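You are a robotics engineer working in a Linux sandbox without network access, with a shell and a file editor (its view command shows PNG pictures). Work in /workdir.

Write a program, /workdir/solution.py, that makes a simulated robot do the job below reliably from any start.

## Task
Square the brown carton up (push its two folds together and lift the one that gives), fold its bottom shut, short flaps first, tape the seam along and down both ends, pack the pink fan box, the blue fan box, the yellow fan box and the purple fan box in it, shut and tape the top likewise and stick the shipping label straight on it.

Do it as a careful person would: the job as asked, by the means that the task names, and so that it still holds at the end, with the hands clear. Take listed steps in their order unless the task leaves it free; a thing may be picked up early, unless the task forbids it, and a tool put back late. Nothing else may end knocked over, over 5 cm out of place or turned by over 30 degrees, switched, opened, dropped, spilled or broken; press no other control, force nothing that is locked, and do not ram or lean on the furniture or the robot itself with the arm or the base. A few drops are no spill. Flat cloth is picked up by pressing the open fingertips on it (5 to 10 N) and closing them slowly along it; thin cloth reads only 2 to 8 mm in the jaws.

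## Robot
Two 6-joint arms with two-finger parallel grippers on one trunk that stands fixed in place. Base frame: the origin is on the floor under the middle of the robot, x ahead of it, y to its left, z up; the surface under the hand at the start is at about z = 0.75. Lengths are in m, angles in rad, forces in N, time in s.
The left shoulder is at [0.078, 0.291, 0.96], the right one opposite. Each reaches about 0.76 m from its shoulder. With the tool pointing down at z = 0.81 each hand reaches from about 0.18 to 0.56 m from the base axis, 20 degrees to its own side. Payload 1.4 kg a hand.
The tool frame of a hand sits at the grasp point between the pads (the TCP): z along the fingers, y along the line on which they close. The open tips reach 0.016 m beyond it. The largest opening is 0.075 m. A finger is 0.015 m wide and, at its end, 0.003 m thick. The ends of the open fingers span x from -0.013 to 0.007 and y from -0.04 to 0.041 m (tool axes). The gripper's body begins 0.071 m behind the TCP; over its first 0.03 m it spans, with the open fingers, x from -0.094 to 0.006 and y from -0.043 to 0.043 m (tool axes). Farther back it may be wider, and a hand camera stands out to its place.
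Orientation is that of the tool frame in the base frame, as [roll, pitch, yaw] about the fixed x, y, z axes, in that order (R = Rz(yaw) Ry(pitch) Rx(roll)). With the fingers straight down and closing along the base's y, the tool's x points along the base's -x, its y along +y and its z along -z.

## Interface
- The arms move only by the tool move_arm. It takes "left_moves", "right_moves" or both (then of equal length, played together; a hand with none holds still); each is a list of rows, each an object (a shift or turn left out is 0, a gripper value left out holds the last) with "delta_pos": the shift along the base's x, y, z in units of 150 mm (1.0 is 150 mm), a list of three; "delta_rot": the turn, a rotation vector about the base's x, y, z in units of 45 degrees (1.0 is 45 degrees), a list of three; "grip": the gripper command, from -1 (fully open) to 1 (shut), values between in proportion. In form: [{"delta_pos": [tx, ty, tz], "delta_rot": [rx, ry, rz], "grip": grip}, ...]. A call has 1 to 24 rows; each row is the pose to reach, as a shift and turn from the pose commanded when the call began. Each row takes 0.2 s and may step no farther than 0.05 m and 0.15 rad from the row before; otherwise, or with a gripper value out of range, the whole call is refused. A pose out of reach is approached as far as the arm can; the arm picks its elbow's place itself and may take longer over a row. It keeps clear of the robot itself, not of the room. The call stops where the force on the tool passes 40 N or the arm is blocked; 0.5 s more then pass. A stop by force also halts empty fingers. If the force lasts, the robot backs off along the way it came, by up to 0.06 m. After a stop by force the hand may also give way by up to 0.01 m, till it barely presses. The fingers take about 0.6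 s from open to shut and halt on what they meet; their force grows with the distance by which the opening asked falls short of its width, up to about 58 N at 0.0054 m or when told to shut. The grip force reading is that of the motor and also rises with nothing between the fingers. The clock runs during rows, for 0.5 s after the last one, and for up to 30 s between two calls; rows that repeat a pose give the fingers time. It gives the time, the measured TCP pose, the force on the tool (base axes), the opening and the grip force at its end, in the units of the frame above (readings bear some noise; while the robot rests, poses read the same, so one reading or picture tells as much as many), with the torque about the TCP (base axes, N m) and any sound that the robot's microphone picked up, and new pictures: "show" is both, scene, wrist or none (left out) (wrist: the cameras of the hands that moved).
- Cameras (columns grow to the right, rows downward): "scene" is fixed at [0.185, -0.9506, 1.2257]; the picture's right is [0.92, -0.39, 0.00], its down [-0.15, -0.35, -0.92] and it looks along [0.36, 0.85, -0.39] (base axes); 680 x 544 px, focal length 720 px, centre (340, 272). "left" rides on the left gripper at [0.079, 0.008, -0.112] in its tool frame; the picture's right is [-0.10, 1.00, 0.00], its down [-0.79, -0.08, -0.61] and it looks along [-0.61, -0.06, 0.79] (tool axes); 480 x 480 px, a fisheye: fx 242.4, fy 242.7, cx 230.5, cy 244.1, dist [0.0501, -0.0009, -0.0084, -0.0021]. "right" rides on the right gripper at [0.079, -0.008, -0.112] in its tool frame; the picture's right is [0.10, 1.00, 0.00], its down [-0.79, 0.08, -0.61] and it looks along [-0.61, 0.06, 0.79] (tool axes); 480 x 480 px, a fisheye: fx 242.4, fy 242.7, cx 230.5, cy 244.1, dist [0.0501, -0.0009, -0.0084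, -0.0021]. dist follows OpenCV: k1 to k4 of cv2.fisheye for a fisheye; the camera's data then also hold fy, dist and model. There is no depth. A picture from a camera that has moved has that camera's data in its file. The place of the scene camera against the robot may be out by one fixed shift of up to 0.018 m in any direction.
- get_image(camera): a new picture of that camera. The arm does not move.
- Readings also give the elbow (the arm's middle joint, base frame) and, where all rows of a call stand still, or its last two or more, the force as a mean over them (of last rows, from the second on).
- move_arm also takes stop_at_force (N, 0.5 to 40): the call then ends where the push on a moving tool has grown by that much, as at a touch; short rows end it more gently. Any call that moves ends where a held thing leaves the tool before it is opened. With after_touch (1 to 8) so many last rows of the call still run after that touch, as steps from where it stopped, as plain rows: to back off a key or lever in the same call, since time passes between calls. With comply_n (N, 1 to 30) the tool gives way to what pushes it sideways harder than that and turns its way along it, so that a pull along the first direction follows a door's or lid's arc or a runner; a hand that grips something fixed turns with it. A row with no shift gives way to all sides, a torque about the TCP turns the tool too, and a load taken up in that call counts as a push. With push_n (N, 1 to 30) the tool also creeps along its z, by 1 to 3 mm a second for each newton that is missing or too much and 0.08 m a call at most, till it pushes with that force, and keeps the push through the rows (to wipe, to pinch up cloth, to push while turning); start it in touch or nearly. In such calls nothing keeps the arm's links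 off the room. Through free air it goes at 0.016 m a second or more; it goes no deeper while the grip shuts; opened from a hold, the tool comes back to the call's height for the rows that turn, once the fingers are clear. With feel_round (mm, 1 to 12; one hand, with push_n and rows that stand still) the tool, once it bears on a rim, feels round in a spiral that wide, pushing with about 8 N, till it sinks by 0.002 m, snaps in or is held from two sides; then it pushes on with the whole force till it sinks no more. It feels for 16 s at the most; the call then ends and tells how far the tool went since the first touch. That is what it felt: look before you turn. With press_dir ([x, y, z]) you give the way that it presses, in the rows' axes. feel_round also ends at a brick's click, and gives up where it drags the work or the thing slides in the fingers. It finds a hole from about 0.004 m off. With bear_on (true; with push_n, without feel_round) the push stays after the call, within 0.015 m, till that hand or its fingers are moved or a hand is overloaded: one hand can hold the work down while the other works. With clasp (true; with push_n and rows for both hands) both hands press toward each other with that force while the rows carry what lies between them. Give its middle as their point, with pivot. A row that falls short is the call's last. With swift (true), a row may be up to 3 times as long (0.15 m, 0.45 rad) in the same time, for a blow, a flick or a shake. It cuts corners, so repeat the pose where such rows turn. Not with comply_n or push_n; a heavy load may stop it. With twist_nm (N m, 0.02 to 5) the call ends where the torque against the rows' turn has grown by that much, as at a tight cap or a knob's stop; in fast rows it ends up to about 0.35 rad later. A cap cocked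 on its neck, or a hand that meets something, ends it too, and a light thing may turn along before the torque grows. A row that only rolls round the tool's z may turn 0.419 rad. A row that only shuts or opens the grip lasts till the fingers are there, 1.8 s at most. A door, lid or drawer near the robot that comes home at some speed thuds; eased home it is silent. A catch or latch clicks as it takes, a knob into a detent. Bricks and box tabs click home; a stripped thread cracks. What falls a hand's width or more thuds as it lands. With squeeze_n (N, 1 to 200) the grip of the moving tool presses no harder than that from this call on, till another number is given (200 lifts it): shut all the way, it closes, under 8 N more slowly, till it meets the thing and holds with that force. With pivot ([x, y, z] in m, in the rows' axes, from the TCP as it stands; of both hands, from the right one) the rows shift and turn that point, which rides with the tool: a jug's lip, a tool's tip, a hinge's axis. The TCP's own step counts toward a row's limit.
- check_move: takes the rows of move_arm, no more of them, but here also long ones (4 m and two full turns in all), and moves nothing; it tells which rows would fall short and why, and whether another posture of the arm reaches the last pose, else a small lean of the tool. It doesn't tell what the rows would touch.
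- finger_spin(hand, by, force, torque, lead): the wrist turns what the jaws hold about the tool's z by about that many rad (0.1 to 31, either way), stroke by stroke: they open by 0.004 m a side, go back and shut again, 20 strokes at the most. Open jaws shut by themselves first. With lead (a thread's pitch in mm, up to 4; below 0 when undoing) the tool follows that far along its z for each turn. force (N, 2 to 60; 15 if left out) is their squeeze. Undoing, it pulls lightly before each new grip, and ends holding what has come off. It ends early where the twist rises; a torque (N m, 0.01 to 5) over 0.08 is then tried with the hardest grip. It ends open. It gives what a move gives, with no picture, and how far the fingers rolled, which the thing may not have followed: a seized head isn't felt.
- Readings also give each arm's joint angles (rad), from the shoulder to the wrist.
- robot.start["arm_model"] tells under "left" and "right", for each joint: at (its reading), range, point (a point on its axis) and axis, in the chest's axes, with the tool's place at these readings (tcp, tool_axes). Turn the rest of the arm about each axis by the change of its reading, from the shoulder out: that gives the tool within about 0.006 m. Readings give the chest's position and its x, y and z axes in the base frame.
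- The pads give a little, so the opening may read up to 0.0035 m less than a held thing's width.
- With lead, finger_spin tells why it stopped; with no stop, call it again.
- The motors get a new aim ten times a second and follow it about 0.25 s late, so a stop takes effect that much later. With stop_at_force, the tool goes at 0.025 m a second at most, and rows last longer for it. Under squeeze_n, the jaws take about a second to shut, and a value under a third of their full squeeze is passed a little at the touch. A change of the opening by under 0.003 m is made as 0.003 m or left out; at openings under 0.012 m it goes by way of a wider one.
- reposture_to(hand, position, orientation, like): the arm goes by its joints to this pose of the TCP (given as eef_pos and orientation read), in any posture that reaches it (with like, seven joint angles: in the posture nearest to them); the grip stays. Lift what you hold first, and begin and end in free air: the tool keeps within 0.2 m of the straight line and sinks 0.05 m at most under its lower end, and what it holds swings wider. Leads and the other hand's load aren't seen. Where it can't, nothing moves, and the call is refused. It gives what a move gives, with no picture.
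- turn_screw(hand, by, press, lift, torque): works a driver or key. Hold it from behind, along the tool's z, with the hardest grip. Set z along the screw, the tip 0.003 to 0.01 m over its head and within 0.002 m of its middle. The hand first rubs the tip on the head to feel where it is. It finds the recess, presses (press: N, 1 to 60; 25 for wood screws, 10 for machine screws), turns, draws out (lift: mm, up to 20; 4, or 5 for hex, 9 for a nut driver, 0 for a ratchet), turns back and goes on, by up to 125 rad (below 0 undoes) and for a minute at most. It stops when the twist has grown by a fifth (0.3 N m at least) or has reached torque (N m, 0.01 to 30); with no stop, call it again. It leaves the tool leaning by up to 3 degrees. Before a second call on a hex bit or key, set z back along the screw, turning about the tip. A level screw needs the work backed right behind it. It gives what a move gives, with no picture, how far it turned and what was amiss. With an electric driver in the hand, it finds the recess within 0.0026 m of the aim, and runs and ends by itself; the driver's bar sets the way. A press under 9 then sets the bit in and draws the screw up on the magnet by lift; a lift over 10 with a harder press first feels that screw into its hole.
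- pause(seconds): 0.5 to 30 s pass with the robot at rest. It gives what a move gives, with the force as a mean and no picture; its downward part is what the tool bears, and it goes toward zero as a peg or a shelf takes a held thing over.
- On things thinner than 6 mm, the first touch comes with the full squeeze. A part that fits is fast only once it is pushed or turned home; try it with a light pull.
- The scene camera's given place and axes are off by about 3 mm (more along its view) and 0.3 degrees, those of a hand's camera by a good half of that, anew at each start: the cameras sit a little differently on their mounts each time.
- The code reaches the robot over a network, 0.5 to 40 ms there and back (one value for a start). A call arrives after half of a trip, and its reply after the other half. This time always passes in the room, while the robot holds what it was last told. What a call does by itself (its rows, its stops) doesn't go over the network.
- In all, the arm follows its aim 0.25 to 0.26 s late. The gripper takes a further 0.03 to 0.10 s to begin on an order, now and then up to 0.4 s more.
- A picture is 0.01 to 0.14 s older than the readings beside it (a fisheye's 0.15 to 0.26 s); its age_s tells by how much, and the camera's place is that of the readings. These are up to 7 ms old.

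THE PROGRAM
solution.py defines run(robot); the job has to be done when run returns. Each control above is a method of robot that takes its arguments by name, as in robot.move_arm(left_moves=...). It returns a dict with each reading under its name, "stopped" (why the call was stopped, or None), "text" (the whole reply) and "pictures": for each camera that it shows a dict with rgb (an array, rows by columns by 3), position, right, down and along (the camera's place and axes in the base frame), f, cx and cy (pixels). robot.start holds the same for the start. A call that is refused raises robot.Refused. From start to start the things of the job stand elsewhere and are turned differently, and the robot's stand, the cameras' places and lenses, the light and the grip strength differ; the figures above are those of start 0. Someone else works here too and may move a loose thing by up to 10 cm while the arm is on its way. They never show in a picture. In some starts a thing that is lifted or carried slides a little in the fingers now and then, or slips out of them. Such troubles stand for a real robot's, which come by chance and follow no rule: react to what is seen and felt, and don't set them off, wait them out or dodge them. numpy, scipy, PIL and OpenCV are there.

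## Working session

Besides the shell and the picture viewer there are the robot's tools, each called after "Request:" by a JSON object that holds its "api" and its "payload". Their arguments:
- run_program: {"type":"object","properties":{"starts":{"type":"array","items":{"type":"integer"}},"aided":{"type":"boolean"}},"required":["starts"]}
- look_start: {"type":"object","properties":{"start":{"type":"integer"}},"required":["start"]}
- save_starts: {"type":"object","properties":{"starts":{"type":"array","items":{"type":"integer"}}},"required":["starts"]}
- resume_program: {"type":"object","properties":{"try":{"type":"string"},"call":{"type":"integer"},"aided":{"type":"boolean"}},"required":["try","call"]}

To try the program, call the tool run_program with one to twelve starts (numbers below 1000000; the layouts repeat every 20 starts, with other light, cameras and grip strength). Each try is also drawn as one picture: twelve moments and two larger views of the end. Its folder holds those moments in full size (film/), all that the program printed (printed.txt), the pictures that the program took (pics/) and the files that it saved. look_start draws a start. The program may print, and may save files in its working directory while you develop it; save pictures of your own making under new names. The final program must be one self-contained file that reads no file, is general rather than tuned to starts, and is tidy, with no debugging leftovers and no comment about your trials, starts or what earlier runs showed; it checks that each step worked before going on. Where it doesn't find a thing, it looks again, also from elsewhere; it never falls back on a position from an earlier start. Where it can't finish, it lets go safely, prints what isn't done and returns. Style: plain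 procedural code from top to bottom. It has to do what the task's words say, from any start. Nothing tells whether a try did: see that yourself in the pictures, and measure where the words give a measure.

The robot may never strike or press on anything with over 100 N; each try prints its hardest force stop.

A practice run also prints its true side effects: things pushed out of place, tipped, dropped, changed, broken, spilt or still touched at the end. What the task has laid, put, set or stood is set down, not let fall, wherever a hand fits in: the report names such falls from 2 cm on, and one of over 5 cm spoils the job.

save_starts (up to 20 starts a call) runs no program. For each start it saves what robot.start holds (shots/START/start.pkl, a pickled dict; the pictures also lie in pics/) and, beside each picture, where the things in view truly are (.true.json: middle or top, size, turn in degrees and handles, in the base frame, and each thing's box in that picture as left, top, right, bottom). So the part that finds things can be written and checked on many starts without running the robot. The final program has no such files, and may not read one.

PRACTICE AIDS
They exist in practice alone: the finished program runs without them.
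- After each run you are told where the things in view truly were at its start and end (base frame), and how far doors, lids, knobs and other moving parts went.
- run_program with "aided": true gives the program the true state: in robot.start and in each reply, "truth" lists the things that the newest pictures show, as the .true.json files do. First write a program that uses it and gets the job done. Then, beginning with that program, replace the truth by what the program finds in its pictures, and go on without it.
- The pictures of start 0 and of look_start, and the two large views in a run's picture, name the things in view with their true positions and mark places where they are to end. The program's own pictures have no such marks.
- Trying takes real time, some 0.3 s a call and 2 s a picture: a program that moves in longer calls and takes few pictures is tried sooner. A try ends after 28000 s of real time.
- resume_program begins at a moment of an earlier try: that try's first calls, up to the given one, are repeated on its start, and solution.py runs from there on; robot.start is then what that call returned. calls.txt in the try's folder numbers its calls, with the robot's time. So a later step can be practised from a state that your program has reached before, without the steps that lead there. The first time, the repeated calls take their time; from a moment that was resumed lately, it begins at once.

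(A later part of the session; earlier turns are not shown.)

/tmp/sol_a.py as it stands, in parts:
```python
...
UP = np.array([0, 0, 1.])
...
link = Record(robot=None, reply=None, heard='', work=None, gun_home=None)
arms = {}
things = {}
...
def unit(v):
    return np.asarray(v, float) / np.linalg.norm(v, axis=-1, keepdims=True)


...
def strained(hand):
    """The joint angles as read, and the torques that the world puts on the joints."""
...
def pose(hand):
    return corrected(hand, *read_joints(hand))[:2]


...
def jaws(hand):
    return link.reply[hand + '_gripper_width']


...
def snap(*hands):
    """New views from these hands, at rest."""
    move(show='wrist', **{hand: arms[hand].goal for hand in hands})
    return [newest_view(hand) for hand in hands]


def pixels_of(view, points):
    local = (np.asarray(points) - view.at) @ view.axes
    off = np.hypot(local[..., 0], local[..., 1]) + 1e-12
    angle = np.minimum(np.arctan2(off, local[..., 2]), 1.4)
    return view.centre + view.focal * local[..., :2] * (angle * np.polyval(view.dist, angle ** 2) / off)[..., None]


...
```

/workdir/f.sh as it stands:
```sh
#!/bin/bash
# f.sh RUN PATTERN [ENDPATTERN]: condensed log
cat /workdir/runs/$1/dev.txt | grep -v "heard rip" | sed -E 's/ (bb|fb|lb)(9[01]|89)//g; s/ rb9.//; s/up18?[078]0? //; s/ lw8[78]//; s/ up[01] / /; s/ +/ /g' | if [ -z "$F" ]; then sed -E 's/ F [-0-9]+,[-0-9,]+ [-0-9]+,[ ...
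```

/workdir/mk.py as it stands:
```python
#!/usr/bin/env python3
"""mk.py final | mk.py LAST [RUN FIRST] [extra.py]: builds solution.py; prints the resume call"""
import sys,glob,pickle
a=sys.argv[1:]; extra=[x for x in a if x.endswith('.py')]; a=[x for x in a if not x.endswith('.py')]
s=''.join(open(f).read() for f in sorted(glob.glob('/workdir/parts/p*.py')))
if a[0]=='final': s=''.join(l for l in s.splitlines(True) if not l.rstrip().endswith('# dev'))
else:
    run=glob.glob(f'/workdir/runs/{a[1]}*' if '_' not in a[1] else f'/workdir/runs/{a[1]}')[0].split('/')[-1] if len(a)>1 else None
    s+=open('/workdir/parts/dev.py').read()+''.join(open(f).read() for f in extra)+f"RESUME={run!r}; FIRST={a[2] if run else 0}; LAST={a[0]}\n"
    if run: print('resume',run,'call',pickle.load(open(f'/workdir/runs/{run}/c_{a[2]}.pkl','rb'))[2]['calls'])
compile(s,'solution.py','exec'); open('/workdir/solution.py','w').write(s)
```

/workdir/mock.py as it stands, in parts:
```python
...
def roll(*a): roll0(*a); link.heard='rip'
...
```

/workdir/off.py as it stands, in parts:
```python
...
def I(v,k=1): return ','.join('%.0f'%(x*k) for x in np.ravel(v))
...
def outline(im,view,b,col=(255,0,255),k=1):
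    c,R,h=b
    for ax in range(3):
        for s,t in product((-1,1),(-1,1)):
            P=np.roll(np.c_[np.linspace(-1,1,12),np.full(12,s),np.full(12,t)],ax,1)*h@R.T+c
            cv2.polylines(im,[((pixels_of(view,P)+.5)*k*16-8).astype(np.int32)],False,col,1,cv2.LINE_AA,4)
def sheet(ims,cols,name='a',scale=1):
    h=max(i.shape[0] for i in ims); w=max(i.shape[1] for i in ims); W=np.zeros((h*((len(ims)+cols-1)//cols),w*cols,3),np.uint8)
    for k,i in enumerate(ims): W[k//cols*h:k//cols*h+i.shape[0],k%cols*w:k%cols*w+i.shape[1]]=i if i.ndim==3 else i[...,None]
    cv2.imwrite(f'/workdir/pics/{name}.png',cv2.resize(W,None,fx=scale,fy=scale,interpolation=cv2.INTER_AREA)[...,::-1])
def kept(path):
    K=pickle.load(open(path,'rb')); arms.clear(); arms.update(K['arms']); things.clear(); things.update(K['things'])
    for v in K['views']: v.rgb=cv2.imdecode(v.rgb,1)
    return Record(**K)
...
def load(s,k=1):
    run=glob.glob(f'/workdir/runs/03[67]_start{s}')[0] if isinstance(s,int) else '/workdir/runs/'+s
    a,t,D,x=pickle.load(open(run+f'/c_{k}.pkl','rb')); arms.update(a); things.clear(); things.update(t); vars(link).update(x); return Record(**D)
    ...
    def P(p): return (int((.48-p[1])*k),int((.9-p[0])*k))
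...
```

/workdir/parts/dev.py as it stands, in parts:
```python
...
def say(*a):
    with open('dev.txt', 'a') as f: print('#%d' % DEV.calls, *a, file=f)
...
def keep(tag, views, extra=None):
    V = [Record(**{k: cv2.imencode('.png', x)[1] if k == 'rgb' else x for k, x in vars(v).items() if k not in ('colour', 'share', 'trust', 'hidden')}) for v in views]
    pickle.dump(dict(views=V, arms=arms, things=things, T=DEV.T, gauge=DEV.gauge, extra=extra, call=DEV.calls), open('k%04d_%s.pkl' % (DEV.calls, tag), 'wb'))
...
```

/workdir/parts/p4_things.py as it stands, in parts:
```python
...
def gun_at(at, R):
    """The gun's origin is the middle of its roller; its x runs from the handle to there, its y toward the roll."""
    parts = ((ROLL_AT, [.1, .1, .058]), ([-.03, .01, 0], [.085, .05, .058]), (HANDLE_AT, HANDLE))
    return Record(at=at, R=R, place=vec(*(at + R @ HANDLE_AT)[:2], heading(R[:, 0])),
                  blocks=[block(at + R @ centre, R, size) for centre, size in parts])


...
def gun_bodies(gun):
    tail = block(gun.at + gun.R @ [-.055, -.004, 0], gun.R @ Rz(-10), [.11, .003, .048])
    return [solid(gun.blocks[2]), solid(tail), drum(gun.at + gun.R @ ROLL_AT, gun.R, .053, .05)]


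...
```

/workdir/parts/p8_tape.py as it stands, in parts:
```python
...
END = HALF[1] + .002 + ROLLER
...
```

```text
truly, at the start (base frame, m): brown carton middle [0.421, -0.143, 0.752], turned -82.0 degrees; pink fan box middle [0.435, 0.083, 0.77], turned -5.0 degrees; brown carton inside top [0.377, -0.15, 0.838], turned -82.0 degrees; blue fan box middle [0.376, 0.214, 0.77], turned -5.0 degrees; yellow fan box middle [0.582, 0.151, 0.77], turned 157.0 degrees; purple fan box middle [0.635, -0.125, 0.77], turned -67.0 degrees; shipping label middle [0.713, -0.403, 0.825], turned -116.0 degrees; brown carton front bottom flap middle [0.328, -0.156, 0.752], turned to 0.0 degrees (shut 90.0, open 0.0); brown carton left bottom flap middle [0.327, -0.121, 0.759], turned to 0.0 degrees (shut 90.0, open 0.0); brown carton left wall middle [0.416, -0.108, 0.759], turned to 2.0 degrees (shut 90.0, open 0.0); brown carton back bottom flap middle [0.352, -0.325, 0.762], turned to 0.0 degrees (shut 90.0, open 0.0); brown carton back wall middle [0.445, -0.311, 0.762], turned to 178.0 degrees (shut 90.0, open 0.0); brown carton right bottom flap middle [0.361, -0.359, 0.755], turned to -0.0 degrees (shut 90.0, open 0.0); brown carton right wall middle [0.45, -0.346, 0.755], turned to 2.0 degrees (shut 90.0, open 0.0); brown carton left top flap middle [0.505, -0.096, 0.759], turned to 0.0 degrees (shut 90.0, open 0.0); brown carton front top flap middle [0.514, -0.13, 0.752], turned to 0.0 degrees (shut 90.0, open 0.0)
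truly, at the end (base frame, m): brown carton middle [0.357, -0.234, 0.802], turned 131.0 degrees; shipping label middle [0.713, -0.403, 0.825], turned -116.0 degrees; brown carton right top flap middle [0.371, -0.114, 0.849], turned to 90.1 degrees (shut 90.0, open 0.0); brown carton back top flap middle [0.452, -0.144, 0.853], turned to 90.1 degrees (shut 90.0, open 0.0); brown carton front top flap middle [0.39, -0.206, 0.853], turned to 90.2 degrees (shut 90.0, open 0.0); brown carton right wall middle [0.342, -0.082, 0.802], turned to 87.7 degrees (shut 90.0, open 0.0); brown carton left top flap middle [0.471, -0.236, 0.849], turned to 89.9 degrees (shut 90.0, open 0.0); brown carton back wall middle [0.485, -0.116, 0.802], turned to 92.3 degrees (shut 90.0, open 0.0); brown carton left wall middle [0.5, -0.267, 0.802], turned to 87.7 degrees (shut 90.0, open 0.0); brown carton front bottom flap middle [0.39, -0.206, 0.752], turned to 90.0 degrees (shut 90.0, open 0.0); red tape gun middle [0.293, -0.521, 0.779], turned 31.0 degrees; carton leaflet middle [0.805, -0.051, 0.883], turned -87.0 degrees
truly, parts that move: brown carton front bottom flap turns from 90 (shut) to 0 (open) degrees: 0 at the start, -3.8 to 90.3 on the way, 90 at the end; brown carton left bottom flap turns from 90 (shut) to 0 (open) degrees: 0 at the start, 0 to 149 on the way, 89.8 at the end; brown carton left wall turns from 90 (shut) to 0 (open) degrees: 2 at the start, 2 to 134.8 on the way, 87.7 at the end; brown carton back bottom flap turns from 90 (shut) to 0 (open) degrees: 0 at the start, -3.3 to 90.5 on the way, 90 at the end; brown carton back wall turns from 90 (shut) to 0 (open) degrees: 178 at the start, 45.2 to 178 on the way, 92.3 at the end; brown carton right bottom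 flap turns from 90 (shut) to 0 (open) degrees: -0 at the start, -0.1 to 162.9 on the way, 89.7 at the end; brown carton right wall turns from 90 (shut) to 0 (open) degrees: 2 at the start, 2 to 134.8 on the way, 87.7 at the end; brown carton left top flap turns from 90 (shut) to 0 (open) degrees: 0 at the start, 0 to 97.4 on the way, 89.9 at the end
Trouble: failed to tape the left end of the seam
Trouble: failed to tape the left end of the seam
Trouble: failed to tape the left end of the seam

start 118: the simulator could not run this start; take another

start 119: the program ran to its end; ended at 1196 s after 612 calls; force stops 0; side effects: none; picture: runs/066_start119/film.png
truly, at the start (base frame, m): pink fan box middle [0.282, 0.074, 0.77], turned 167.0 degrees; brown carton inside top [0.28, -0.095, 0.838], turned -90.0 degrees; blue fan box middle [0.254, 0.203, 0.77], turned 163.0 degrees; yellow fan box middle [0.529, -0.123, 0.77], turned 62.0 degrees; purple fan box middle [0.445, 0.185, 0.77], turned 3.0 degrees; shipping label middle [0.58, -0.38, 0.825], turned -90.0 degrees; brown carton back wall middle [0.325, -0.265, 0.762], turned to 178.0 degrees (shut 90.0, open 0.0); brown carton right wall middle [0.325, -0.3, 0.755], turned to 2.0 degrees (shut 90.0, open 0.0); brown carton back top flap middle [0.419, -0.265, 0.762], turned to 0.0 degrees (shut 90.0, open 0.0); brown carton back bottom flap middle [0.231, -0.265, 0.762], turned to 0.0 degrees (shut 90.0, open 0.0); brown carton right top flap middle [0.415, -0.3, 0.755], turned to -0.0 degrees (shut 90.0, open 0.0); brown carton right bottom flap middle [0.235, -0.3, 0.755], turned to -0.0 degrees (shut 90.0, open 0.0); brown carton left wall middle [0.325, -0.06,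 0.759], turned to 2.0 degrees (shut 90.0, open 0.0); brown carton front top flap middle [0.419, -0.095, 0.752], turned to 0.0 degrees (shut 90.0, open 0.0); brown carton left bottom flap middle [0.235, -0.06, 0.759], turned to 0.0 degrees (shut 90.0, open 0.0); brown carton front bottom flap middle [0.231, -0.095, 0.752], turned to 0.0 degrees (shut 90.0, open 0.0)
truly, at the end (base frame, m): brown carton middle [0.336, -0.219, 0.802], turned 129.0 degrees; pink fan box middle [0.205, 0.098, 0.77], turned -151.0 degrees; brown carton inside top [0.404, -0.165, 0.758], turned 129.0 degrees; blue fan box middle [0.251, 0.212, 0.77], turned 168.0 degrees; yellow fan box middle [0.465, 0.104, 0.77], turned 0.0 degrees; purple fan box middle [0.445, 0.185, 0.77], turned 3.0 degrees; shipping label middle [0.58, -0.38, 0.825], turned -90.0 degrees; brown carton left top flap middle [0.478, -0.257, 0.892], turned to 0.9 degrees (shut 90.0, open 0.0); brown carton front top flap middle [0.309, -0.241, 0.878], turned to -54.6 degrees (shut 90.0, open 0.0); brown carton back top flap middle [0.468, -0.105, 0.896], turned to 0.3 degrees (shut 90.0, open 0.0); brown carton left wall middle [0.478, -0.257, 0.802], turned to 87.7 degrees (shut 90.0, open 0.0); brown carton right top flap middle [0.327, -0.068, 0.892], turned to 1.2 degrees (shut 90.0, open 0.0); brown carton left bottom flap middle [0.45, -0.224, 0.756], turned to 89.8 degrees (shut 90.0, open 0.0); brown carton front bottom flap middle [0.37, -0.192, 0.752], turned to 90.1 degrees (shut 90.0, open 0.0); brown carton back wall middle [0.468, -0.105, 0.802], turned to 92.3 degrees (shut 90.0, open 0.0); brown carton back bottom flap middle [0.434, -0.132, 0.752], turned to 90.0 degrees (shut 90.0, open 0.0)
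truly, parts that move: brown carton back wall turns from 90 (shut) to 0 (open) degrees: 178 at the start, 45 to 178 on the way, 92.3 at the end; brown carton right wall turns from 90 (shut) to 0 (open) degrees: 2 at the start, 2 to 135 on the way, 87.7 at the end; brown carton back top flap turns from 90 (shut) to 0 (open) degrees: 0 at the start, -2.2 to 2.2 on the way, 0.3 at the end; brown carton back bottom flap turns from 90 (shut) to 0 (open) degrees: 0 at the start, -3.1 to 90.4 on the way, 90 at the end; brown carton right top flap turns from 90 (shut) to 0 (open) degrees: -0 at the start, -0.1 to 1.3 on the way, 1.2 at the end; brown carton right bottom flap turns from 90 (shut) to 0 (open) degrees: -0 at the start, -0.1 to 162.3 on the way, 95 at the end; brown carton left wall turns from 90 (shut) to 0 (open) degrees: 2 at the start, 2 to 135 on the way, 87.7 at the end; brown carton front top flap turns from 90 (shut) to 0 (open) degrees: 0 at the start, -107.3 to 2.9 on the way, -54.6 at the end
Trouble: failed to tape the left end of the seam
Trouble: there is no room to reach the pink box
Trouble: there is no room to reach the pink box
Trouble: there is no room to reach the pink box

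start 102: the program ran to its end; ended at 1512 s after 746 calls; force stops 0; side effects: none; picture: runs/066_start102/film.png
truly, at the start (base frame, m): brown carton middle [0.31, -0.072, 0.752], turned -82.0 degrees; pink fan box middle [0.347, 0.12, 0.77], turned 3.0 degrees; brown carton inside top [0.266, -0.078, 0.838], turned -82.0 degrees; blue fan box middle [0.339, 0.217, 0.77], turned 24.0 degrees; yellow fan box middle [0.508, 0.211, 0.77], turned -56.0 degrees; purple fan box middle [0.611, 0.207, 0.77], turned -84.0 degrees; shipping label middle [0.587, -0.285, 0.825], turned -85.0 degrees; brown carton left wall middle [0.305, -0.037, 0.759], turned to 2.0 degrees (shut 90.0, open 0.0); brown carton back wall middle [0.334, -0.24, 0.762], turned to 178.0 degrees (shut 90.0, open 0.0); brown carton front bottom flap middle [0.217, -0.085, 0.752], turned to 0.0 degrees (shut 90.0, open 0.0); brown carton left bottom flap middle [0.216, -0.05, 0.759], turned to 0.0 degrees (shut 90.0, open 0.0); brown carton back bottom flap middle [0.241, -0.253, 0.762], turned to 0.0 degrees (shut 90.0, open 0.0); brown carton front top flap middle [0.403, -0.059, 0.752], turned to 0.0 degrees (shut 90.0, open 0.0); brown carton left top flap middle [0.394, -0.025, 0.759], turned to 0.0 degrees (shut 90.0, open 0.0); brown carton right wall middle [0.339, -0.275, 0.755], turned to 2.0 degrees (shut 90.0, open 0.0); brown carton back top flap middle [0.427, -0.227, 0.762], turned to 0.0 degrees (shut 90.0, open 0.0)
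truly, at the end (base frame, m): brown carton middle [0.295, -0.214, 0.802], turned 121.0 degrees; brown carton inside top [0.369, -0.17, 0.758], turned 121.0 degrees; shipping label middle [0.401, -0.145, 0.855], turned -150.0 degrees; brown carton left top flap middle [0.407, -0.235, 0.849], turned to 89.9 degrees (shut 90.0, open 0.0); brown carton front top flap middle [0.332, -0.192, 0.853], turned to 90.1 degrees (shut 90.0, open 0.0); brown carton left wall middle [0.431, -0.272, 0.802], turned to 87.7 degrees (shut 90.0, open 0.0); red tape gun middle [0.494, -0.482, 0.779], turned 20.0 degrees; small pink plug middle [0.275, -0.714, 0.754], turned 0.0 degrees; small black plug middle [0.319, -0.714, 0.754], turned 0.0 degrees; brown carton front bottom flap middle [0.332, -0.192, 0.752], turned to 90.0 degrees (shut 90.0, open 0.0); small white plug middle [0.363, -0.714, 0.754], turned 0.0 degrees; brown carton back top flap middle [0.404, -0.142, 0.853], turned to 90.1 degrees (shut 90.0, open 0.0); small purple plug middle [0.407, -0.714, 0.754], turned 0.0 degrees; brown carton right top flap middle [0.329, -0.099, 0.849], turned to 90.1 degrees (shut 90.0, open 0.0); brown carton back wall middle [0.441, -0.12, 0.802], turned to 92.3 degrees (shut 90.0, open 0.0); brown carton right wall middle [0.305, -0.063, 0.802], turned to 87.7 degrees (shut 90.0, open 0.0)
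truly, parts that move: brown carton left wall turns from 90 (shut) to 0 (open) degrees: 2 at the start, 2 to 135 on the way, 87.7 at the end; brown carton back wall turns from 90 (shut) to 0 (open) degrees: 178 at the start, 45 to 178 on the way, 92.3 at the end; brown carton front bottom flap turns from 90 (shut) to 0 (open) degrees: 0 at the start, -1 to 90.3 on the way, 90 at the end; brown carton left bottom flap turns from 90 (shut) to 0 (open) degrees: 0 at the start, 0 to 148.3 on the way, 89.7 at the end; brown carton back bottom flap turns from 90 (shut) to 0 (open) degrees: 0 at the start, -1.1 to 90.5 on the way, 90 at the end; brown carton front top flap turns from 90 (shut) to 0 (open) degrees: 0 at the start, -109.9 to 90.3 on the way, 90.1 at the end; brown carton left top flap turns from 90 (shut) to 0 (open) degrees: 0 at the start, 0 to 97.5 on the way, 89.9 at the end; brown carton right wall turns from 90 (shut) to 0 (open) degrees: 2 at the start, 2 to 135 on the way, 87.7 at the end
```

```bash
cd /workdir; for d in runs/066_start*; do echo -n "${d##*start}: "; grep " tape " $d/dev.txt | grep -v TROUBLE | awk '{n=split($4,a,","); printf "%s%s,%s ", substr($3,1,1), a[n-1],a[n]}'; echo; done; cat > v.py <<'E'
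from off import *
ims=[]
for s,k in ((105,0),(107,0),(108,0),(114,0),(115,0),(117,0),(119,0),(115,2)):
    c=[int(l.split()[0][1:]) for l in open(f'runs/066_start{s}/dev.txt') if 'failed to tape' in l][k]
    K=kept(f'runs/066_start{s}/k{c:04d}_taped.pkl'); v=K.views[0]; P=K.extra
    x,y=np.clip(pixels_of(v,P[1].mean(0)).astype(int).ravel(),60,420); im=cv2.resize(v.rgb[y-60:y+60,x-60:x+60],None,fx=2.5,fy=2.5,interpolation=cv2.INTER_CUBIC)
    for p in pixels_of(v,np.vstack(P)): cv2.circle(im,tuple(((p-[x-60,y-60]+.5)*2.5).astype(int)),1,(0,0,255),-1)
    ims.append(im)
sheet(ims,4)
E
rm -f pics/a.png; python3 v.py
```

```text
102: l88,75 r100,100 l100,100 r19,100 r75,100 
105: l100,100 r100,100 l100,100 r31,100 r44,100 r0,100 l100,100 r44,100 r50,100 
107: l94,0 l94,0 l0,0 l94,0 l94,0 l0,0 l94,62 l94,62 l0,75 r100,6 r25,100 l100,100 r100,69 r25,100 
108: l100,0 l12,0 l100,0 l100,0 l6,0 l100,0 l100,100 r100,100 
110: 
113: l100,100 r94,12 r0,100 
114: l38,0 l38,0 l0,0 l100,100 r94,100 
115: l100,100 r94,100 l100,100 r0,100 r0,100 r0,100 l100,100 r0,100 r0,100 r0,100 l100,100 r0,100 r0,100 r0,100 
116: l100,100 r100,100 
117: l100,100 r94,6 r0,100 l100,0 l100,0 l100,0 l100,0 l100,0 l100,0 l100,0 l100,0 l100,0 
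118: l100,0 l88,0 l31,0 l100,100 r69,100 r6,100 l100,100 r100,38 r12,100 
119: l94,0 l94,0 l0,0 l100,100 r100,0 r0,100 
```

View /workdir/pics/a.png

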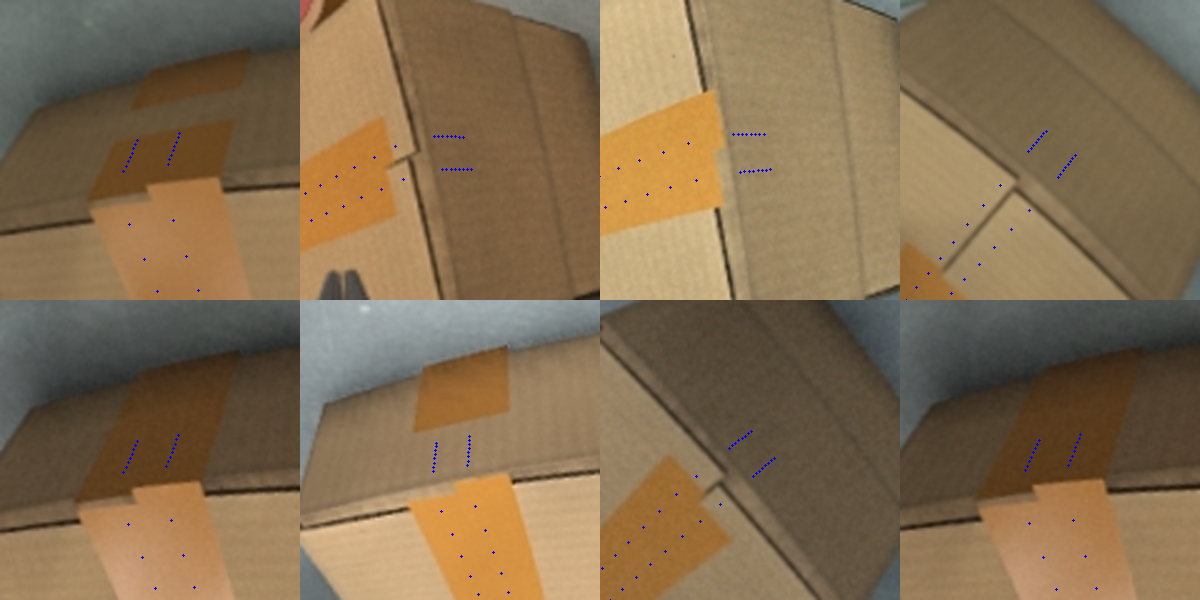

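```bash
cd /workdir && cat > tp.py <<'E'
import sys,glob,re
for d in sorted(glob.glob(f'runs/{sys.argv[1]}*')):
    o=''
    for l in open(d+'/dev.txt'):
        w=l.split()
        if w[1]=='heard': o+=''.join({'rip':'r','snap':'S'}.get(x.strip(','),'') for x in w[2:])
        elif w[1]=='-136,-45,87,0,0': o+='\n   '
        elif w[1]=='hold': o+='H'
        elif re.fullmatch(r'(-?\d+,){4}-?\d+',w[1]): o+='|'
        elif w[1]=='TROUBLE' and 'left end' in l: o+=' BAD'
        elif w[1]=='STOP': o+='!'
    print(d[-3:],o.replace('\n   ','   '))
E
python3 tp.py 066; F=1 W=120 ./f.sh 066_start114 "^#[0-9]* -112,25" "152,-45" | grep -v "^#[0-9]* off" | head -12;  F=1 W=120 ./f.sh 066_start117 "^#[0-9]* 112,12" "136,-45,36" | head -12
```

```text
102    r|r||r|Hrrrrr||Sr|||S|||   r|r||r|Hrrrrrr||r||r|S|||
105    r|r||r|Hrrrrrr||r|||S|||   r|r||r|Hrrrrrr||r||r|S|||   r|r||r|Hrrrrrr||r|r||S|||
107    r|r||r|H!rrrrrr||||||||S BAD   r|r||r|H!rrrrrr|||||||S| BAD!   r|r||r|HrrS||r|r||S|||!   r|r||r|Hrrrrrr||r||r|S|||
108    r|r||r|H!rrrrrr||||||||S BAD   r|r||r|H!rrrrrr|||||S||| BAD   r|r||r|Hrrrrrr||r|||S|||!!
110    ||   ||   ||   ||   r|||S!
113    r|r||r|Hrrrrrr||r|||S|||!!!!
114    r|r||r|Hrrrrr|S||||||| BAD   r|r||r|Hrrrrrr||r|||S|||!!!!!!!!!!
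115    r|r||r|Hrrrrrr||r||r|S|||   r|r||r|Hrrrrrr||r|||S|||   r|r||r|Hrrrrrr||r||r|S|||   r|r||r|Hrrrrrr||r|||S|||
116    r|r||r|Hrrrrrr||r||r|S|||
117    r|r||r|Hrrrrrr||r||r|S|||   r|r||r|H!rrrrrr|||||S||| BAD   r|r||r|H!rrrrrr|||||S||| BAD   r|r||r|H!rrrrrr|||||S||| BAD
118    r|r||r|Hrrrrrr||||Sr|S||| BAD   r|r||r|Hrrrrrr|r|r|r||S|||   r|r||r|Hrrrrrrr||r|||S|||
119 !   r|r||r|Hrrrrrr|||||S||| BAD   r|||r|HSrrr||r|r||S|||
#210 -112,25,70,0,0 h-2,-5,2 d10,-2,4 d1,-3,4 C 412,-153,886 y41/0 lb93 rb102 F 1,1,16 2,0,-3
#211 -102,12,73,0,9 h-2,-5,1 d10,-2,4 d-2,-3,-4 C 411,-153,886 y42/0 lb93 rb102 F 0,1,16 1,1,2
#211 hold ('50', -123, 68, 60) 31
#216 112,12,38,0,7 h-3,-2,5 d-0,-3,1 d-3,-3,-6 C 412,-153,886 y41/0 old lb93 rb102 F -1,1,14 1,-2,0
#217 heard snap
#217 140,-30,36,0,0 h-3,-2,5 d-2,-4,1 d1,-2,7 C 412,-153,886 y41/0 old lb93 rb102 F -1,-0,14 -0,1,-3
#218 136,-30,36,-4,1 h-5,-2,6 d-2,-4,1 d0,-1,3 C 412,-153,886 y41/0 old lb93 rb102 F 1,-2,11 -3,4,-3
#219 136,-45,36,-4,2 h-5,-3,6 d-2,-4,1 d-1,-0,1 C 412,-153,886 y41/0 old lb92 rb102 F -1,0,13 -2,3,-3
#220 136,-45,45,-4,1 h-5,-4,5 d-2,-4,2 d0,0,-2 C 412,-153,886 y41/0 old lb92 rb102 F -0,-0,14 -1,2,-5
#221 137,-45,55,-4,1 h-4,-3,5 d-1,-4,2 d-0,2,0 C 412,-153,886 y41/0 old lb92 rb102 F 0,-0,14 -4,2,-5
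#222 140,-45,62,-4,1 h-4,-4,4 d-1,-4,1 d-0,2,3 C 412,-153,886 y41/0 old lb92 rb102 F -0,0,13 -4,2,-4
#223 152,-45,36,0,0 h-5,-3,5 d-2,-4,1 d-1,-5,4 C 412,-153,886 y41/0 old lb92 rb102 F -0,-0,14 0,-2,-4
#275 112,12,38,0,7 h0,-0,4 d1,-1,3 d-1,-3,-3 C 393,-160,886 y38/0 lb92 F 0,1,14 2,-1,0
#276 140,-30,36,0,0 h-2,-0,4 d-1,-3,6 d1,-2,9 C 393,-160,886 y38/0 lb92 F -0,-0,16 1,0,-3
#277 136,-30,36,-4,1 h-2,0,4 d0,-3,5 d-1,-1,5 C 393,-160,886 y38/0 lb92 F 0,-0,14 -4,4,-4
#278 136,-45,36,-4,2 h-3,0,3 d-0,-2,3 d-1,-1,2 C 393,-160,886 y38/0 lb92 F -0,-0,14 -1,5,-4
#694 112,12,38,0,7 h-0,-1,2 d0,0,-1 d-1,-6,-2 C 406,-164,802 y-141/0 bt90 ft90 lt90 rt90 F -1,1,-0 1,-2,3
#695 140,-30,36,0,0 h-2,-2,2 d0,0,-1 d1,-2,1 C 406,-164,802 y-141/0 bt90 ft90 lt90 rt90 F -1,1,-0 -0,-1,-3
#696 136,-30,36,-4,1 h-1,-0,2 d0,0,-1 d-4,-8,-5 C 412,-172,802 y-141/0 bt90 ft90 lt90 rt90 F -0,1,0 -3,1,-4
#697 136,-45,36,-4,2 h-1,-0,2 d0,0,-1 d-4,-8,-10 C 412,-173,802 y-141/0 bt90 ft90 lt90 rt90 F 0,-0,-1 -2,2,-4
#798 112,12,38,0,7 h2,-2,2 d-0,1,-1 d-1,-6,-2 C 414,-173,802 y-142/0 bt90 ft90 lt90 rt90 F -1,-0,0 1,-2,4
#799 140,-30,36,0,0 h1,0,2 d-0,1,-1 d1,-1,-0 C 414,-173,802 y-142/0 bt90 ft90 lt90 rt90 F -1,1,-1 -0,-1,-4
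#800 136,-30,36,-4,1 h0,-1,3 d-0,1,-1 d-3,-8,-6 C 422,-182,802 y-142/0 bt90 ft90 lt90 rt90 F 1,1,1 -2,3,-2
#801 136,-45,36,-4,2 h0,-1,3 d-0,1,-1 d-4,-8,-8 C 422,-182,802 y-142/0 bt90 ft90 lt90 rt90 F -1,-0,1 -2,2,-3
```

```bash
cd /workdir && s(){ sed -E 's/ C [-0-9]+,[-0-9]+,[0-9]+ (y[-0-9]+)[^F]*/ \1 /'; }; F=1 W=120 ./f.sh 066_start119 "^#[0-9]* 112,12" "137,-45" | head -7|s;  F=1 W=120 ./f.sh 066_start118 "^#[0-9]* 112,12" "137,-45" | head -7|s; F=1 W=120 ./f.sh 066_start102 "^#[0-9]* 112,12" "137,-45" | head -4|s;  F=1 W=130 ./f.sh 066_start110 "straddle" | head -14; for s in 107 108 117; do grep -A1 " hold " runs/066_start$s/dev.txt | grep -B1 STOP | head -2 | cut -c1-110; done
```

```text
#316 112,12,38,0,7 h8,-1,6 d-1,0,-0 d0,2,-2 y38 F -1,0,13 1,-1,0
#317 140,-30,36,0,0 h8,-0,5 d-1,-0,-0 d1,4,11 y38 F -0,-1,14 -1,0,-2
#318 136,-30,36,-4,1 h5,0,7 d-2,0,-1 d1,6,5 y38 F -1,0,13 -3,3,-4
#319 136,-45,36,-4,2 h6,1,6 d-2,-0,-0 d1,6,6 y38 F -1,-1,14 -2,5,-2
#320 136,-45,45,-4,1 h6,-0,6 d2,-0,-0 d2,7,3 y38 F 1,0,14 -3,6,-4
#321 heard snap
#321 137,-45,55,-4,1 h6,-1,6 d1,0,-0 d1,8,6 y38 F -0,1,13 -3,5,-3
#224 112,12,38,0,7 h-1,-0,-3 d-2,-2,3 d-1,-6,-5 y47 F 1,-2,14 1,-1,2
#225 140,-30,36,0,0 h-1,1,-3 d-1,-0,0 d1,-2,6 y47 F 1,-1,12 0,1,-4
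#226 136,-30,36,-4,1 h-1,1,-3 d-1,-0,1 d0,-1,0 y47 F 1,-1,13 -3,4,-4
#227 136,-45,36,-4,2 h-1,0,-2 d0,-1,1 d-1,-2,0 y47 F 2,-1,13 -2,3,-3
#228 heard snap, rip
#228 136,-45,45,-4,1 h-2,1,-2 d-2,-1,2 d-1,-1,-4 y47 F 1,-2,14 -2,2,-5
#229 heard snap
#235 112,12,38,0,7 h2,-1,7 d-1,-1,-1 d-2,-6,-5 y32 F -0,0,13 1,-1,2
#236 140,-30,36,0,0 h2,-1,6 d-1,-2,-0 d-1,-1,3 y32 F -0,-0,13 0,0,-4
#237 heard snap, rip
#237 136,-30,36,-4,1 h3,-1,6 d-1,-2,-1 d-1,0,-3 y32 F 1,-2,12 -2,3,-5
#217 straddle d16,-6,3 d-6,3,1 C 380,-158,886 y40/0 lb92 rb101 F 2,1,16 -2,-2,8
#218 alone d12,-5,1 d-0,2,-0 C 378,-160,886 y40/0 lb92 rb101 F 0,0,14 -0,0,-1
#218 == 7 seal t=453
#222 again gun 1 0.78 -4,-5,0
#224 pick gun -1,-1,1 1,0,1 21
#232 -136,-45,87,0,0 h0,-9,17 d11,-6,3 d-0,-1,3 C 377,-162,886 y40/0 lb92 rb101 F 0,1,17 1,-0,-3
#233 -136,-45,87,5,0 h0,-10,17 d11,-6,3 d-0,-0,3 C 377,-162,886 y40/0 lb92 rb101 F 1,1,16 3,-4,-4
#234 -136,-10,87,4,0 h0,-9,17 d10,-5,2 d-2,-1,-2 C 377,-162,886 y40/0 lb92 rb101 F 0,-0,15 1,-3,-5
#235 -136,-45,87,0,0 h-0,-11,16 d9,-5,2 d-2,-3,5 C 376,-162,886 y40/0 lb92 rb101 F 0,0,15 0,-0,-3
#236 -136,-45,87,6,0 h0,-10,17 d11,-5,2 d-0,-1,4 C 376,-162,886 y40/0 lb92 rb101 F 0,0,15 3,-6,-4
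#237 -136,-10,87,5,0 h0,-9,17 d11,-6,3 d-2,-2,-2 C 376,-162,886 y40/0 lb92 rb101 F 1,0,16 2,-4,-4
#238 -136,-45,87,0,0 h-0,-12,16 d10,-6,3 d-1,-4,7 C 376,-162,886 y40/0 lb92 rb101 F 1,-1,15 1,-1,-3
#239 -136,-45,87,7,0 h1,-11,17 d11,-6,3 d-0,-1,7 C 376,-162,886 y40/0 lb92 rb101 F 0,1,16 5,-5,-4
#240 -136,-10,87,6,0 h1,-10,17 d11,-6,3 d-2,-2,-2 C 376,-162,886 y40/0 lb92 rb101 F 0,1,16 2,-4,-6
```

```bash
cd /workdir && grep " seen " runs/066_start110/dev.txt | sed -n 2,4p | cut -c1-80; for s in 107 108 117; do grep -A2 " hold " runs/066_start$s/dev.txt | grep -B2 STOP | head -3 | cut -c1-90; done; python3 - <<'E'
from off import *
for s,a,b in ((110,224,234),(115,0,0)):
  load(f'066_start{s}',7); n=0
  for r in pickle.load(open(f'runs/066_start{s}/log.pkl','rb')):
    t=[t for t in r.get('truth',[]) if t['name']=='red tape gun']
    if r['step']=='seal' and t and 'right_force' in r and r['right_gripper_width']<.03 and r['right_gripper_width']>.015 and n<9:
        n+=1; link.reply=r; p,R=pose('right'); print(r['call'],I((t[0]['centre']-p)@R,1000),I((t[0]['handles'][0]-p)@R,1000),I(t[0]['axis']@R,100) if 'axis' in t[0] else '',I(jaws('right'),1e4),r['right_gripper_force'])
print(t or 0)
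E
```

```text
#123 seen 399,-165,887 y34 s95 0,0,0,0 0.98 C 383,-164,886 y34/0 up180 old lw94 
#146 seen 401,-160,887 y42 s87 0,0,0,0 0.97 C 384,-160,886 y42/0 up180  lw86 F -
#164 seen 399,-160,887 y41 s88 0,0,0,0 0.97 C 384,-160,886 y41/0 up180  lw88 F 0
#219 hold ('-20', -123, 68, 30) 32
#220 off d-0,-2,-4 d0,-1,-2 C 389,-162,886 y41/0 up180  bb90 fb90 lb93 lw88 rb100 F 1,-1,1
#222 STOP stopped in row 15 (left hand): the arm was blocked (hand on something outside); 
#219 hold ('-20', -123, 68, 30) 32
#220 off d5,-5,-2 d-1,-3,-3 C 383,-168,886 y40/0 up180  bb90 fb90 lb92 lw88 rb101 F 2,-2,-
#222 STOP stopped in row 15 (left hand): the arm was blocked (hand on something outside); 
#688 hold ('-20', -115, 68, 30) 31
#689 off d3,-3,-1 d-2,-4,-1 C 405,-162,802 y-140/0 up0 old bb90 bt90 fb90 ft90 lb90 lt90 l
#691 STOP stopped in row 18 (left hand): the arm was blocked (hand on something outside); 
225 33,-28,-12 -58,-11,-35  218 59.0
226 32,-29,-8 -56,-11,-39  218 58.8
227 45,-27,-14 -41,-11,-50  218 58.8
228 46,-9,-14 -40,8,-50  218 59.4
229 45,-8,-13 -41,10,-48  218 58.8
230 45,-10,-15 -41,8,-50  218 58.7
231 46,-8,-14 -41,10,-48  218 59.4
232 46,-8,-14 -40,9,-48  218 58.7
233 47,-7,-14 -40,10,-48  218 58.9
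196 53,-15,-8 -37,2,-31  217 55.5
197 53,-15,-8 -37,2,-31  217 54.9
198 45,-13,-1 -45,5,-24  217 54.8
199 43,-19,-3 -48,-2,-27  217 54.5
200 44,-21,-4 -47,-4,-27  217 55.1
201 43,-18,-2 -48,-1,-26  217 55.4
202 43,-20,-3 -47,-3,-27  217 55.2
203 43,-18,-3 -47,-1,-26  217 55.3
204 43,-20,-3 -48,-1,-27  220 55.1
[{'name': 'red tape gun', 'centre': [0.522, -0.407, 0.779], 'size': [0.307, 0.125, 0.058], 'yaw': 40.0, 'tilt': 0, 'foot_top_z': [0.75, 0.808], 'handles': [[0.462, -0.481, 0.779]]}]
```

```bash
cd /workdir && cat > x1.py <<'E'
def tape_seam():
    roll((-END, -.045, 87, 0, 0)); roll((-END, -.045, 87, 5, 0))
    keep('x', snap('right','left')); link.robot.get_image(camera='scene'); say(I(np.degrees(strained('right')[0])))
    for s in (91,95):
        roll((-END, -.045, s, 5, 0)); say(I(np.degrees(strained('right')[0])))
    roll((-END, -.045, 95, 9, 0))
    raise KeyError
E
./mk.py 7 066_start110 7 x1.py
```

```text
resume 066_start110 call 218
```

Request:
{"api": "resume_program", "payload": {"try": "066_start110", "call": 218, "aided": true}}

```text
start 110: the program ran to its end; ended at 488 s after 22 calls; force stops 0; side effects: ec carton back bottom is still touched; ec carton front bottom is still touched; ec gun is still touched; picture: runs/067_start110/film.png
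truly, at the start (base frame, m): brown carton middle [0.421, -0.031, 0.752], turned -96.0 degrees; pink fan box middle [0.337, 0.195, 0.77], turned 4.0 degrees; brown carton inside top [0.376, -0.026, 0.838], turned -96.0 degrees; blue fan box middle [0.51, 0.237, 0.77], turned 23.0 degrees; yellow fan box middle [0.634, 0.054, 0.77], turned -28.0 degrees; purple fan box middle [0.65, 0.192, 0.77], turned 79.0 degrees; shipping label middle [0.716, -0.307, 0.825], turned -120.0 degrees; brown carton front bottom flap middle [0.327, -0.022, 0.752], turned to 0.0 degrees (shut 90.0, open 0.0); brown carton left bottom flap middle [0.335, 0.013, 0.759], turned to 0.0 degrees (shut 90.0, open 0.0); brown carton back bottom flap middle [0.311, -0.191, 0.762], turned to 0.0 degrees (shut 90.0, open 0.0); brown carton left wall middle [0.424, 0.004, 0.759], turned to 2.0 degrees (shut 90.0, open 0.0); brown carton right bottom flap middle [0.311, -0.226, 0.755], turned to -0.0 degrees (shut 90.0, open 0.0); brown carton back wall middle [0.404, -0.2, 0.762], turned to 178.0 degrees (shut 90.0, open 0.0); brown carton right wall middle [0.4, -0.235, 0.755], turned to 2.0 degrees (shut 90.0, open 0.0); brown carton left top flap middle [0.514, -0.005, 0.759], turned to 0.0 degrees (shut 90.0, open 0.0); brown carton front top flap middle [0.514, -0.04, 0.752], turned to 0.0 degrees (shut 90.0, open 0.0)
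truly, at the end (base frame, m): brown carton middle [0.308, -0.215, 0.886], turned -50.0 degrees; pink fan box middle [0.337, 0.195, 0.77], turned 4.0 degrees; brown carton inside top [0.375, -0.159, 0.931], turned -50.0 degrees; yellow fan box middle [0.637, 0.054, 0.77], turned -29.0 degrees; purple fan box middle [0.65, 0.192, 0.77], turned 79.0 degrees; shipping label middle [0.716, -0.307, 0.825], turned -120.0 degrees; brown carton back bottom flap middle [0.412, -0.136, 0.937], turned to 90.5 degrees (shut 90.0, open 0.0); brown carton left bottom flap middle [0.325, -0.102, 0.932], turned to 92.2 degrees (shut 90.0, open 0.0); brown carton front bottom flap middle [0.341, -0.187, 0.937], turned to 90.3 degrees (shut 90.0, open 0.0); red tape gun middle [0.512, -0.307, 1.031], turned 76.0 degrees; brown carton back wall middle [0.445, -0.108, 0.886], turned to 92.3 degrees (shut 90.0, open 0.0); brown carton right bottom flap middle [0.429, -0.221, 0.925], turned to 101.2 degrees (shut 90.0, open 0.0); brown carton left wall middle [0.298, -0.068, 0.886], turned to 87.7 degrees (shut 90.0, open 0.0); brown carton right wall middle [0.455, -0.255, 0.886], turned to 87.7 degrees (shut 90.0, open 0.0); brown carton left top flap middle [0.298, -0.068, 0.796], turned to -0.0 degrees (shut 90.0, open 0.0); brown carton front top flap middle [0.309, -0.215, 0.793], turned to 0.7 degrees (shut 90.0, open 0.0)
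truly, parts that move: brown carton front bottom flap turns from 90 (shut) to 0 (open) degrees: 0 at the start, -3.5 to 90.3 on the way, 90.3 at the end; brown carton left bottom flap turns from 90 (shut) to 0 (open) degrees: 0 at the start, 0 to 148.1 on the way, 92.2 at the end; brown carton back bottom flap turns from 90 (shut) to 0 (open) degrees: 0 at the start, -3.3 to 90.5 on the way, 90.5 at the end; brown carton left wall turns from 90 (shut) to 0 (open) degrees: 2 at the start, 2 to 135 on the way, 87.7 at the end; brown carton right bottom flap turns from 90 (shut) to 0 (open) degrees: -0 at the start, -0 to 166.1 on the way, 101.2 at the end; brown carton back wall turns from 90 (shut) to 0 (open) degrees: 178 at the start, 45 to 178 on the way, 92.3 at the end; brown carton right wall turns from 90 (shut) to 0 (open) degrees: 2 at the start, 2 to 135 on the way, 87.7 at the end; brown carton left top flap turns from 90 (shut) to 0 (open) degrees: 0 at the start, 0 to 0 on the way, -0 at the end
```

```bash
cd /workdir && F=1 ./f.sh 067_start110 pick | cut -c1-110; ls runs/067_start110/pics/*png | tail -3; cat > v.py <<'E'
from off import *
K=kept(glob.glob('runs/067_start110/k*_x.pkl')[0]); c=things['carton']; ims=[]
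for v in K.views[:1]:
    x,y=np.clip(pixels_of(v,c.at+c.R@[0,-.13,.03]).astype(int).ravel(),90,390); ims.append(cv2.resize(v.rgb[y-90:y+90,x-90:x+90],None,fx=2.6,fy=2.6,interpolation=cv2.INTER_CUBIC))
s=cv2.imread(sorted(glob.glob('runs/067_start110/pics/*scene.png'))[-1])[...,::-1]
ims.append(cv2.resize(s[110:350,200:440],None,fx=2,fy=2,interpolation=cv2.INTER_CUBIC))
sheet(ims,2)
E
rm -f pics/a.png; python3 v.py
```

```text
#228 pick gun -1,2,-2 -1,0,-0 21
#234 -136,-45,87,0,0 h-0,-10,18 d10,-6,3 d0,1,-0 C 377,-162,886 y40/0 lb92 rb101 F 0,0,15 2,-1,-4
#235 -136,-45,87,5,0 h2,-10,18 d11,-6,4 d0,0,2 C 377,-162,886 y40/0 lb92 rb101 F 0,1,17 5,-4,-3
#237 -12,0,111,6,50,-19
#238 -136,-45,91,5,0 h-0,-10,18 d10,-5,3 d-0,3,-0 C 377,-162,886 y40/0 lb92 rb101 F -0,2,16 -0,-3,-6
#238 -13,3,107,9,51,-17
#239 -136,-45,95,5,0 h1,-10,18 d8,-6,3 d-0,3,-0 C 377,-162,886 y40/0 lb92 rb101 F 0,-1,15 1,-2,-4
#239 -15,6,104,9,54,-15
#240 -136,-45,95,9,0 h3,-10,18 d11,-6,4 d2,2,1 C 376,-162,886 y40/0 lb92 rb101 F -0,2,17 4,-6,-4
#240 FAIL KeyError seal:1804 tape_seam:2281
runs/067_start110/pics/277_left.png
runs/067_start110/pics/277_right.png
runs/067_start110/pics/278_scene.png
```

View /workdir/pics/a.png

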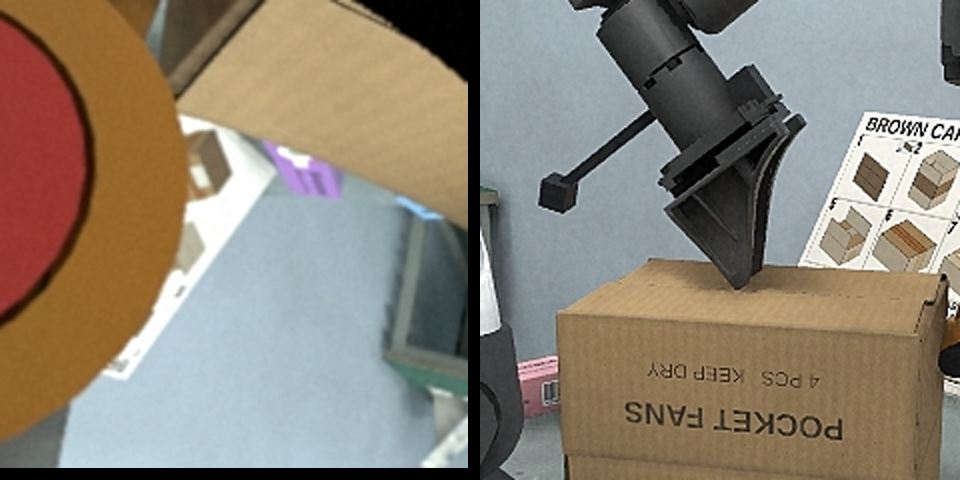

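```bash
cd /workdir && rm -f pics/a.png; python3 -c "
import cv2
s=cv2.imread('runs/067_start110/pics/278_scene.png'); cv2.imwrite('pics/a.png',cv2.resize(s[60:330,380:600],None,fx=2.6,fy=2.6,interpolation=cv2.INTER_CUBIC))"
```

```text
(no output)
```

View /workdir/pics/a.png

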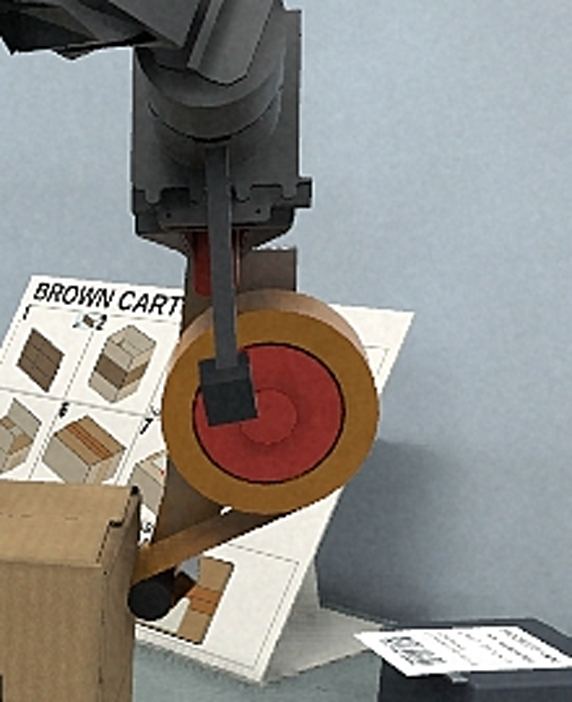

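```bash
cd /workdir && cat > lat.py <<'E'
from off import *
import re
for d in sorted(glob.glob(f'runs/{sys.argv[1]}*')):
    if not glob.glob(d+'/log.pkl'): continue
    tag={}
    for l in open(d+'/dev.txt'):
        w=l.split()
        if re.fullmatch(r'(-?\d+,){4}-?\d+',w[1]) and not w[1].endswith(',0,0') and not re.search(r'-45,(55|62|45)',w[1]): tag[int(w[0][1:])]=w[1]
    T={}; o=d[-3:]
    for r in pickle.load(open(d+'/log.pkl','rb')):
        for t in r.get('truth') or []: T[t['name'].replace('brown carton ','')]=dict(t,call=r['call'])
        if r['call'] in tag:
            l,rr=np.array(T['left wall']['centre']),np.array(T['right wall']['centre']); y=unit(l-rr); y*=np.sign(y[1]); x=np.cross(y,UP); c=(l+rr)/2
            g=T['red tape gun']; a,b=(g['centre']-c)@x,(g['handles'][0]-c)@x
            if re.match(r'-136,-45',tag[r['call']]): o+='\n    '
            o+=' %3.0f/%3.0f%s'%((a+(a-b)*1.49)*1000,np.degrees((a-b)/.0945),('r' if 'rip' in (r.get('heard') or '') else ' ')) if g['call']==r['call'] else '    ?    '
    print(o.replace('\n    ',' ',1))
E
python3 lat.py 066
```

```text
102    3/  1r   2/  1r   3/  1r   3/ -0r   5/  0r   5/  0 
       1/  2r  -2/  1r  -4/  0r  -4/ -1r  -2/ -0r   1/  0 
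105   -3/ -0r  -4/ -1r  -4/ -2r   0/ -4r   6/ -3r   6/ -3 
       1/  0r  -1/ -1r  -7/ -2r  -6/ -2r  -2/ -1r  -1/ -1 
       1/ -0r   2/ -0r  -5/ -2r  -6/ -2r   1/ -0r   0/ -0r
107    3/  0r  -0/ -0r   3/ -0r   1/ -1r  -1/ -8   -2/ -7 
       4/  0r  -1/ -0r  -3/ -0r  -6/ -0r  -6/ -7   -8/ -7 
      -9/ -0r  -9/ -0r -11/ -0r -13/ -0  -10/  1r -11/  1r
      19/  5r  12/  3r  12/  5r  -4/  7r  -5/  7r  -5/  7 
108    5/  0r   3/ -0r   1/ -1r   3/ -2r  -2/ -5   -3/ -5 
      13/  4r  10/  3r  10/  3r  11/  3r  12/ -3   12/ -3 
      -0/  0r  -3/ -0r  -5/ -1r  -9/ -2r  -6/ -1r  -7/ -1 
110   29/  7   25/  6 
      31/  8   25/  6 
      29/  7   25/  6 
      -7/ -0  -10/ -1 
      -6/  0r -10/ -1 
113    7/  1r   4/  0r   3/ -1r   6/ -1r  10/ -1r   9/ -2 
114    7/  4r   6/  3r   2/  1r  18/  0r  28/  2   27/  1 
      -3/ -0r  -5/ -0r  -4/ -1r  -4/ -2r  -2/ -1r  -4/ -2 
115  -20/ -0r -21/ -1r -22/ -4r   1/ -6r   6/ -6r   7/ -6 
       3/  0r   3/  0r  -3/ -1r  -2/ -1r   1/  0r  -2/ -1 
      -0/  0r  -0/  0r  -6/ -1r  -4/ -1r  -4/ -1r  -4/ -1 
       5/  1r   1/  0r  -5/ -1r  -4/ -0r  -2/  0r  -3/ -0 
116   -7/  0r  -8/  0r -13/ -2r   6/ -2r   9/ -2r   9/ -1 
117    2/  1r  -1/  0r  -2/ -1r   1/ -1r   4/ -1r   4/ -1 
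      -1/  1r  -4/ -0r  -9/ -1r  -5/ -0r -11/ -2   -8/ -1 
       2/  1r  -1/ -0r  -6/ -1r  -6/ -0r -10/ -1  -10/ -1 
      -1/  0r  -3/  0r  -8/ -1r  -4/ -0r  -9/ -1   -9/ -1 
119    7/  3r   6/  3r   6/  1r  14/  1r  23/  4   23/  4 
      -7/  1r -10/  0  -14/ -1r  -8/  0r  -3/  0r  -2/  1r
```

```bash
cd /workdir && cat > v.py <<'E'
from off import *
ims=[]
for p in ('067_start110/k*_x.pkl','065_start20/k02*inhand.pkl'):
  K=kept(glob.glob('runs/'+p)[0]); c=things['carton']; p,R=K.views[0].tool; g=arms['right'].load.grasp; gun=gun_at(p-R@g[1].T@g[0],R@g[1].T)
  for v in K.views:
    im=v.rgb.copy()
    for b in c.plates[:4]: outline(im,v,b)
    for b in gun_bodies(gun)[1:]: cv2.polylines(im,[cv2.convexHull(pixels_of(v,b).astype(np.int32))],True,(0,255,0),1)
    ims.append(im)
sheet(ims,3,scale=.85)
E
rm -f pics/a.png; python3 v.py
```

```text
(no output)
```

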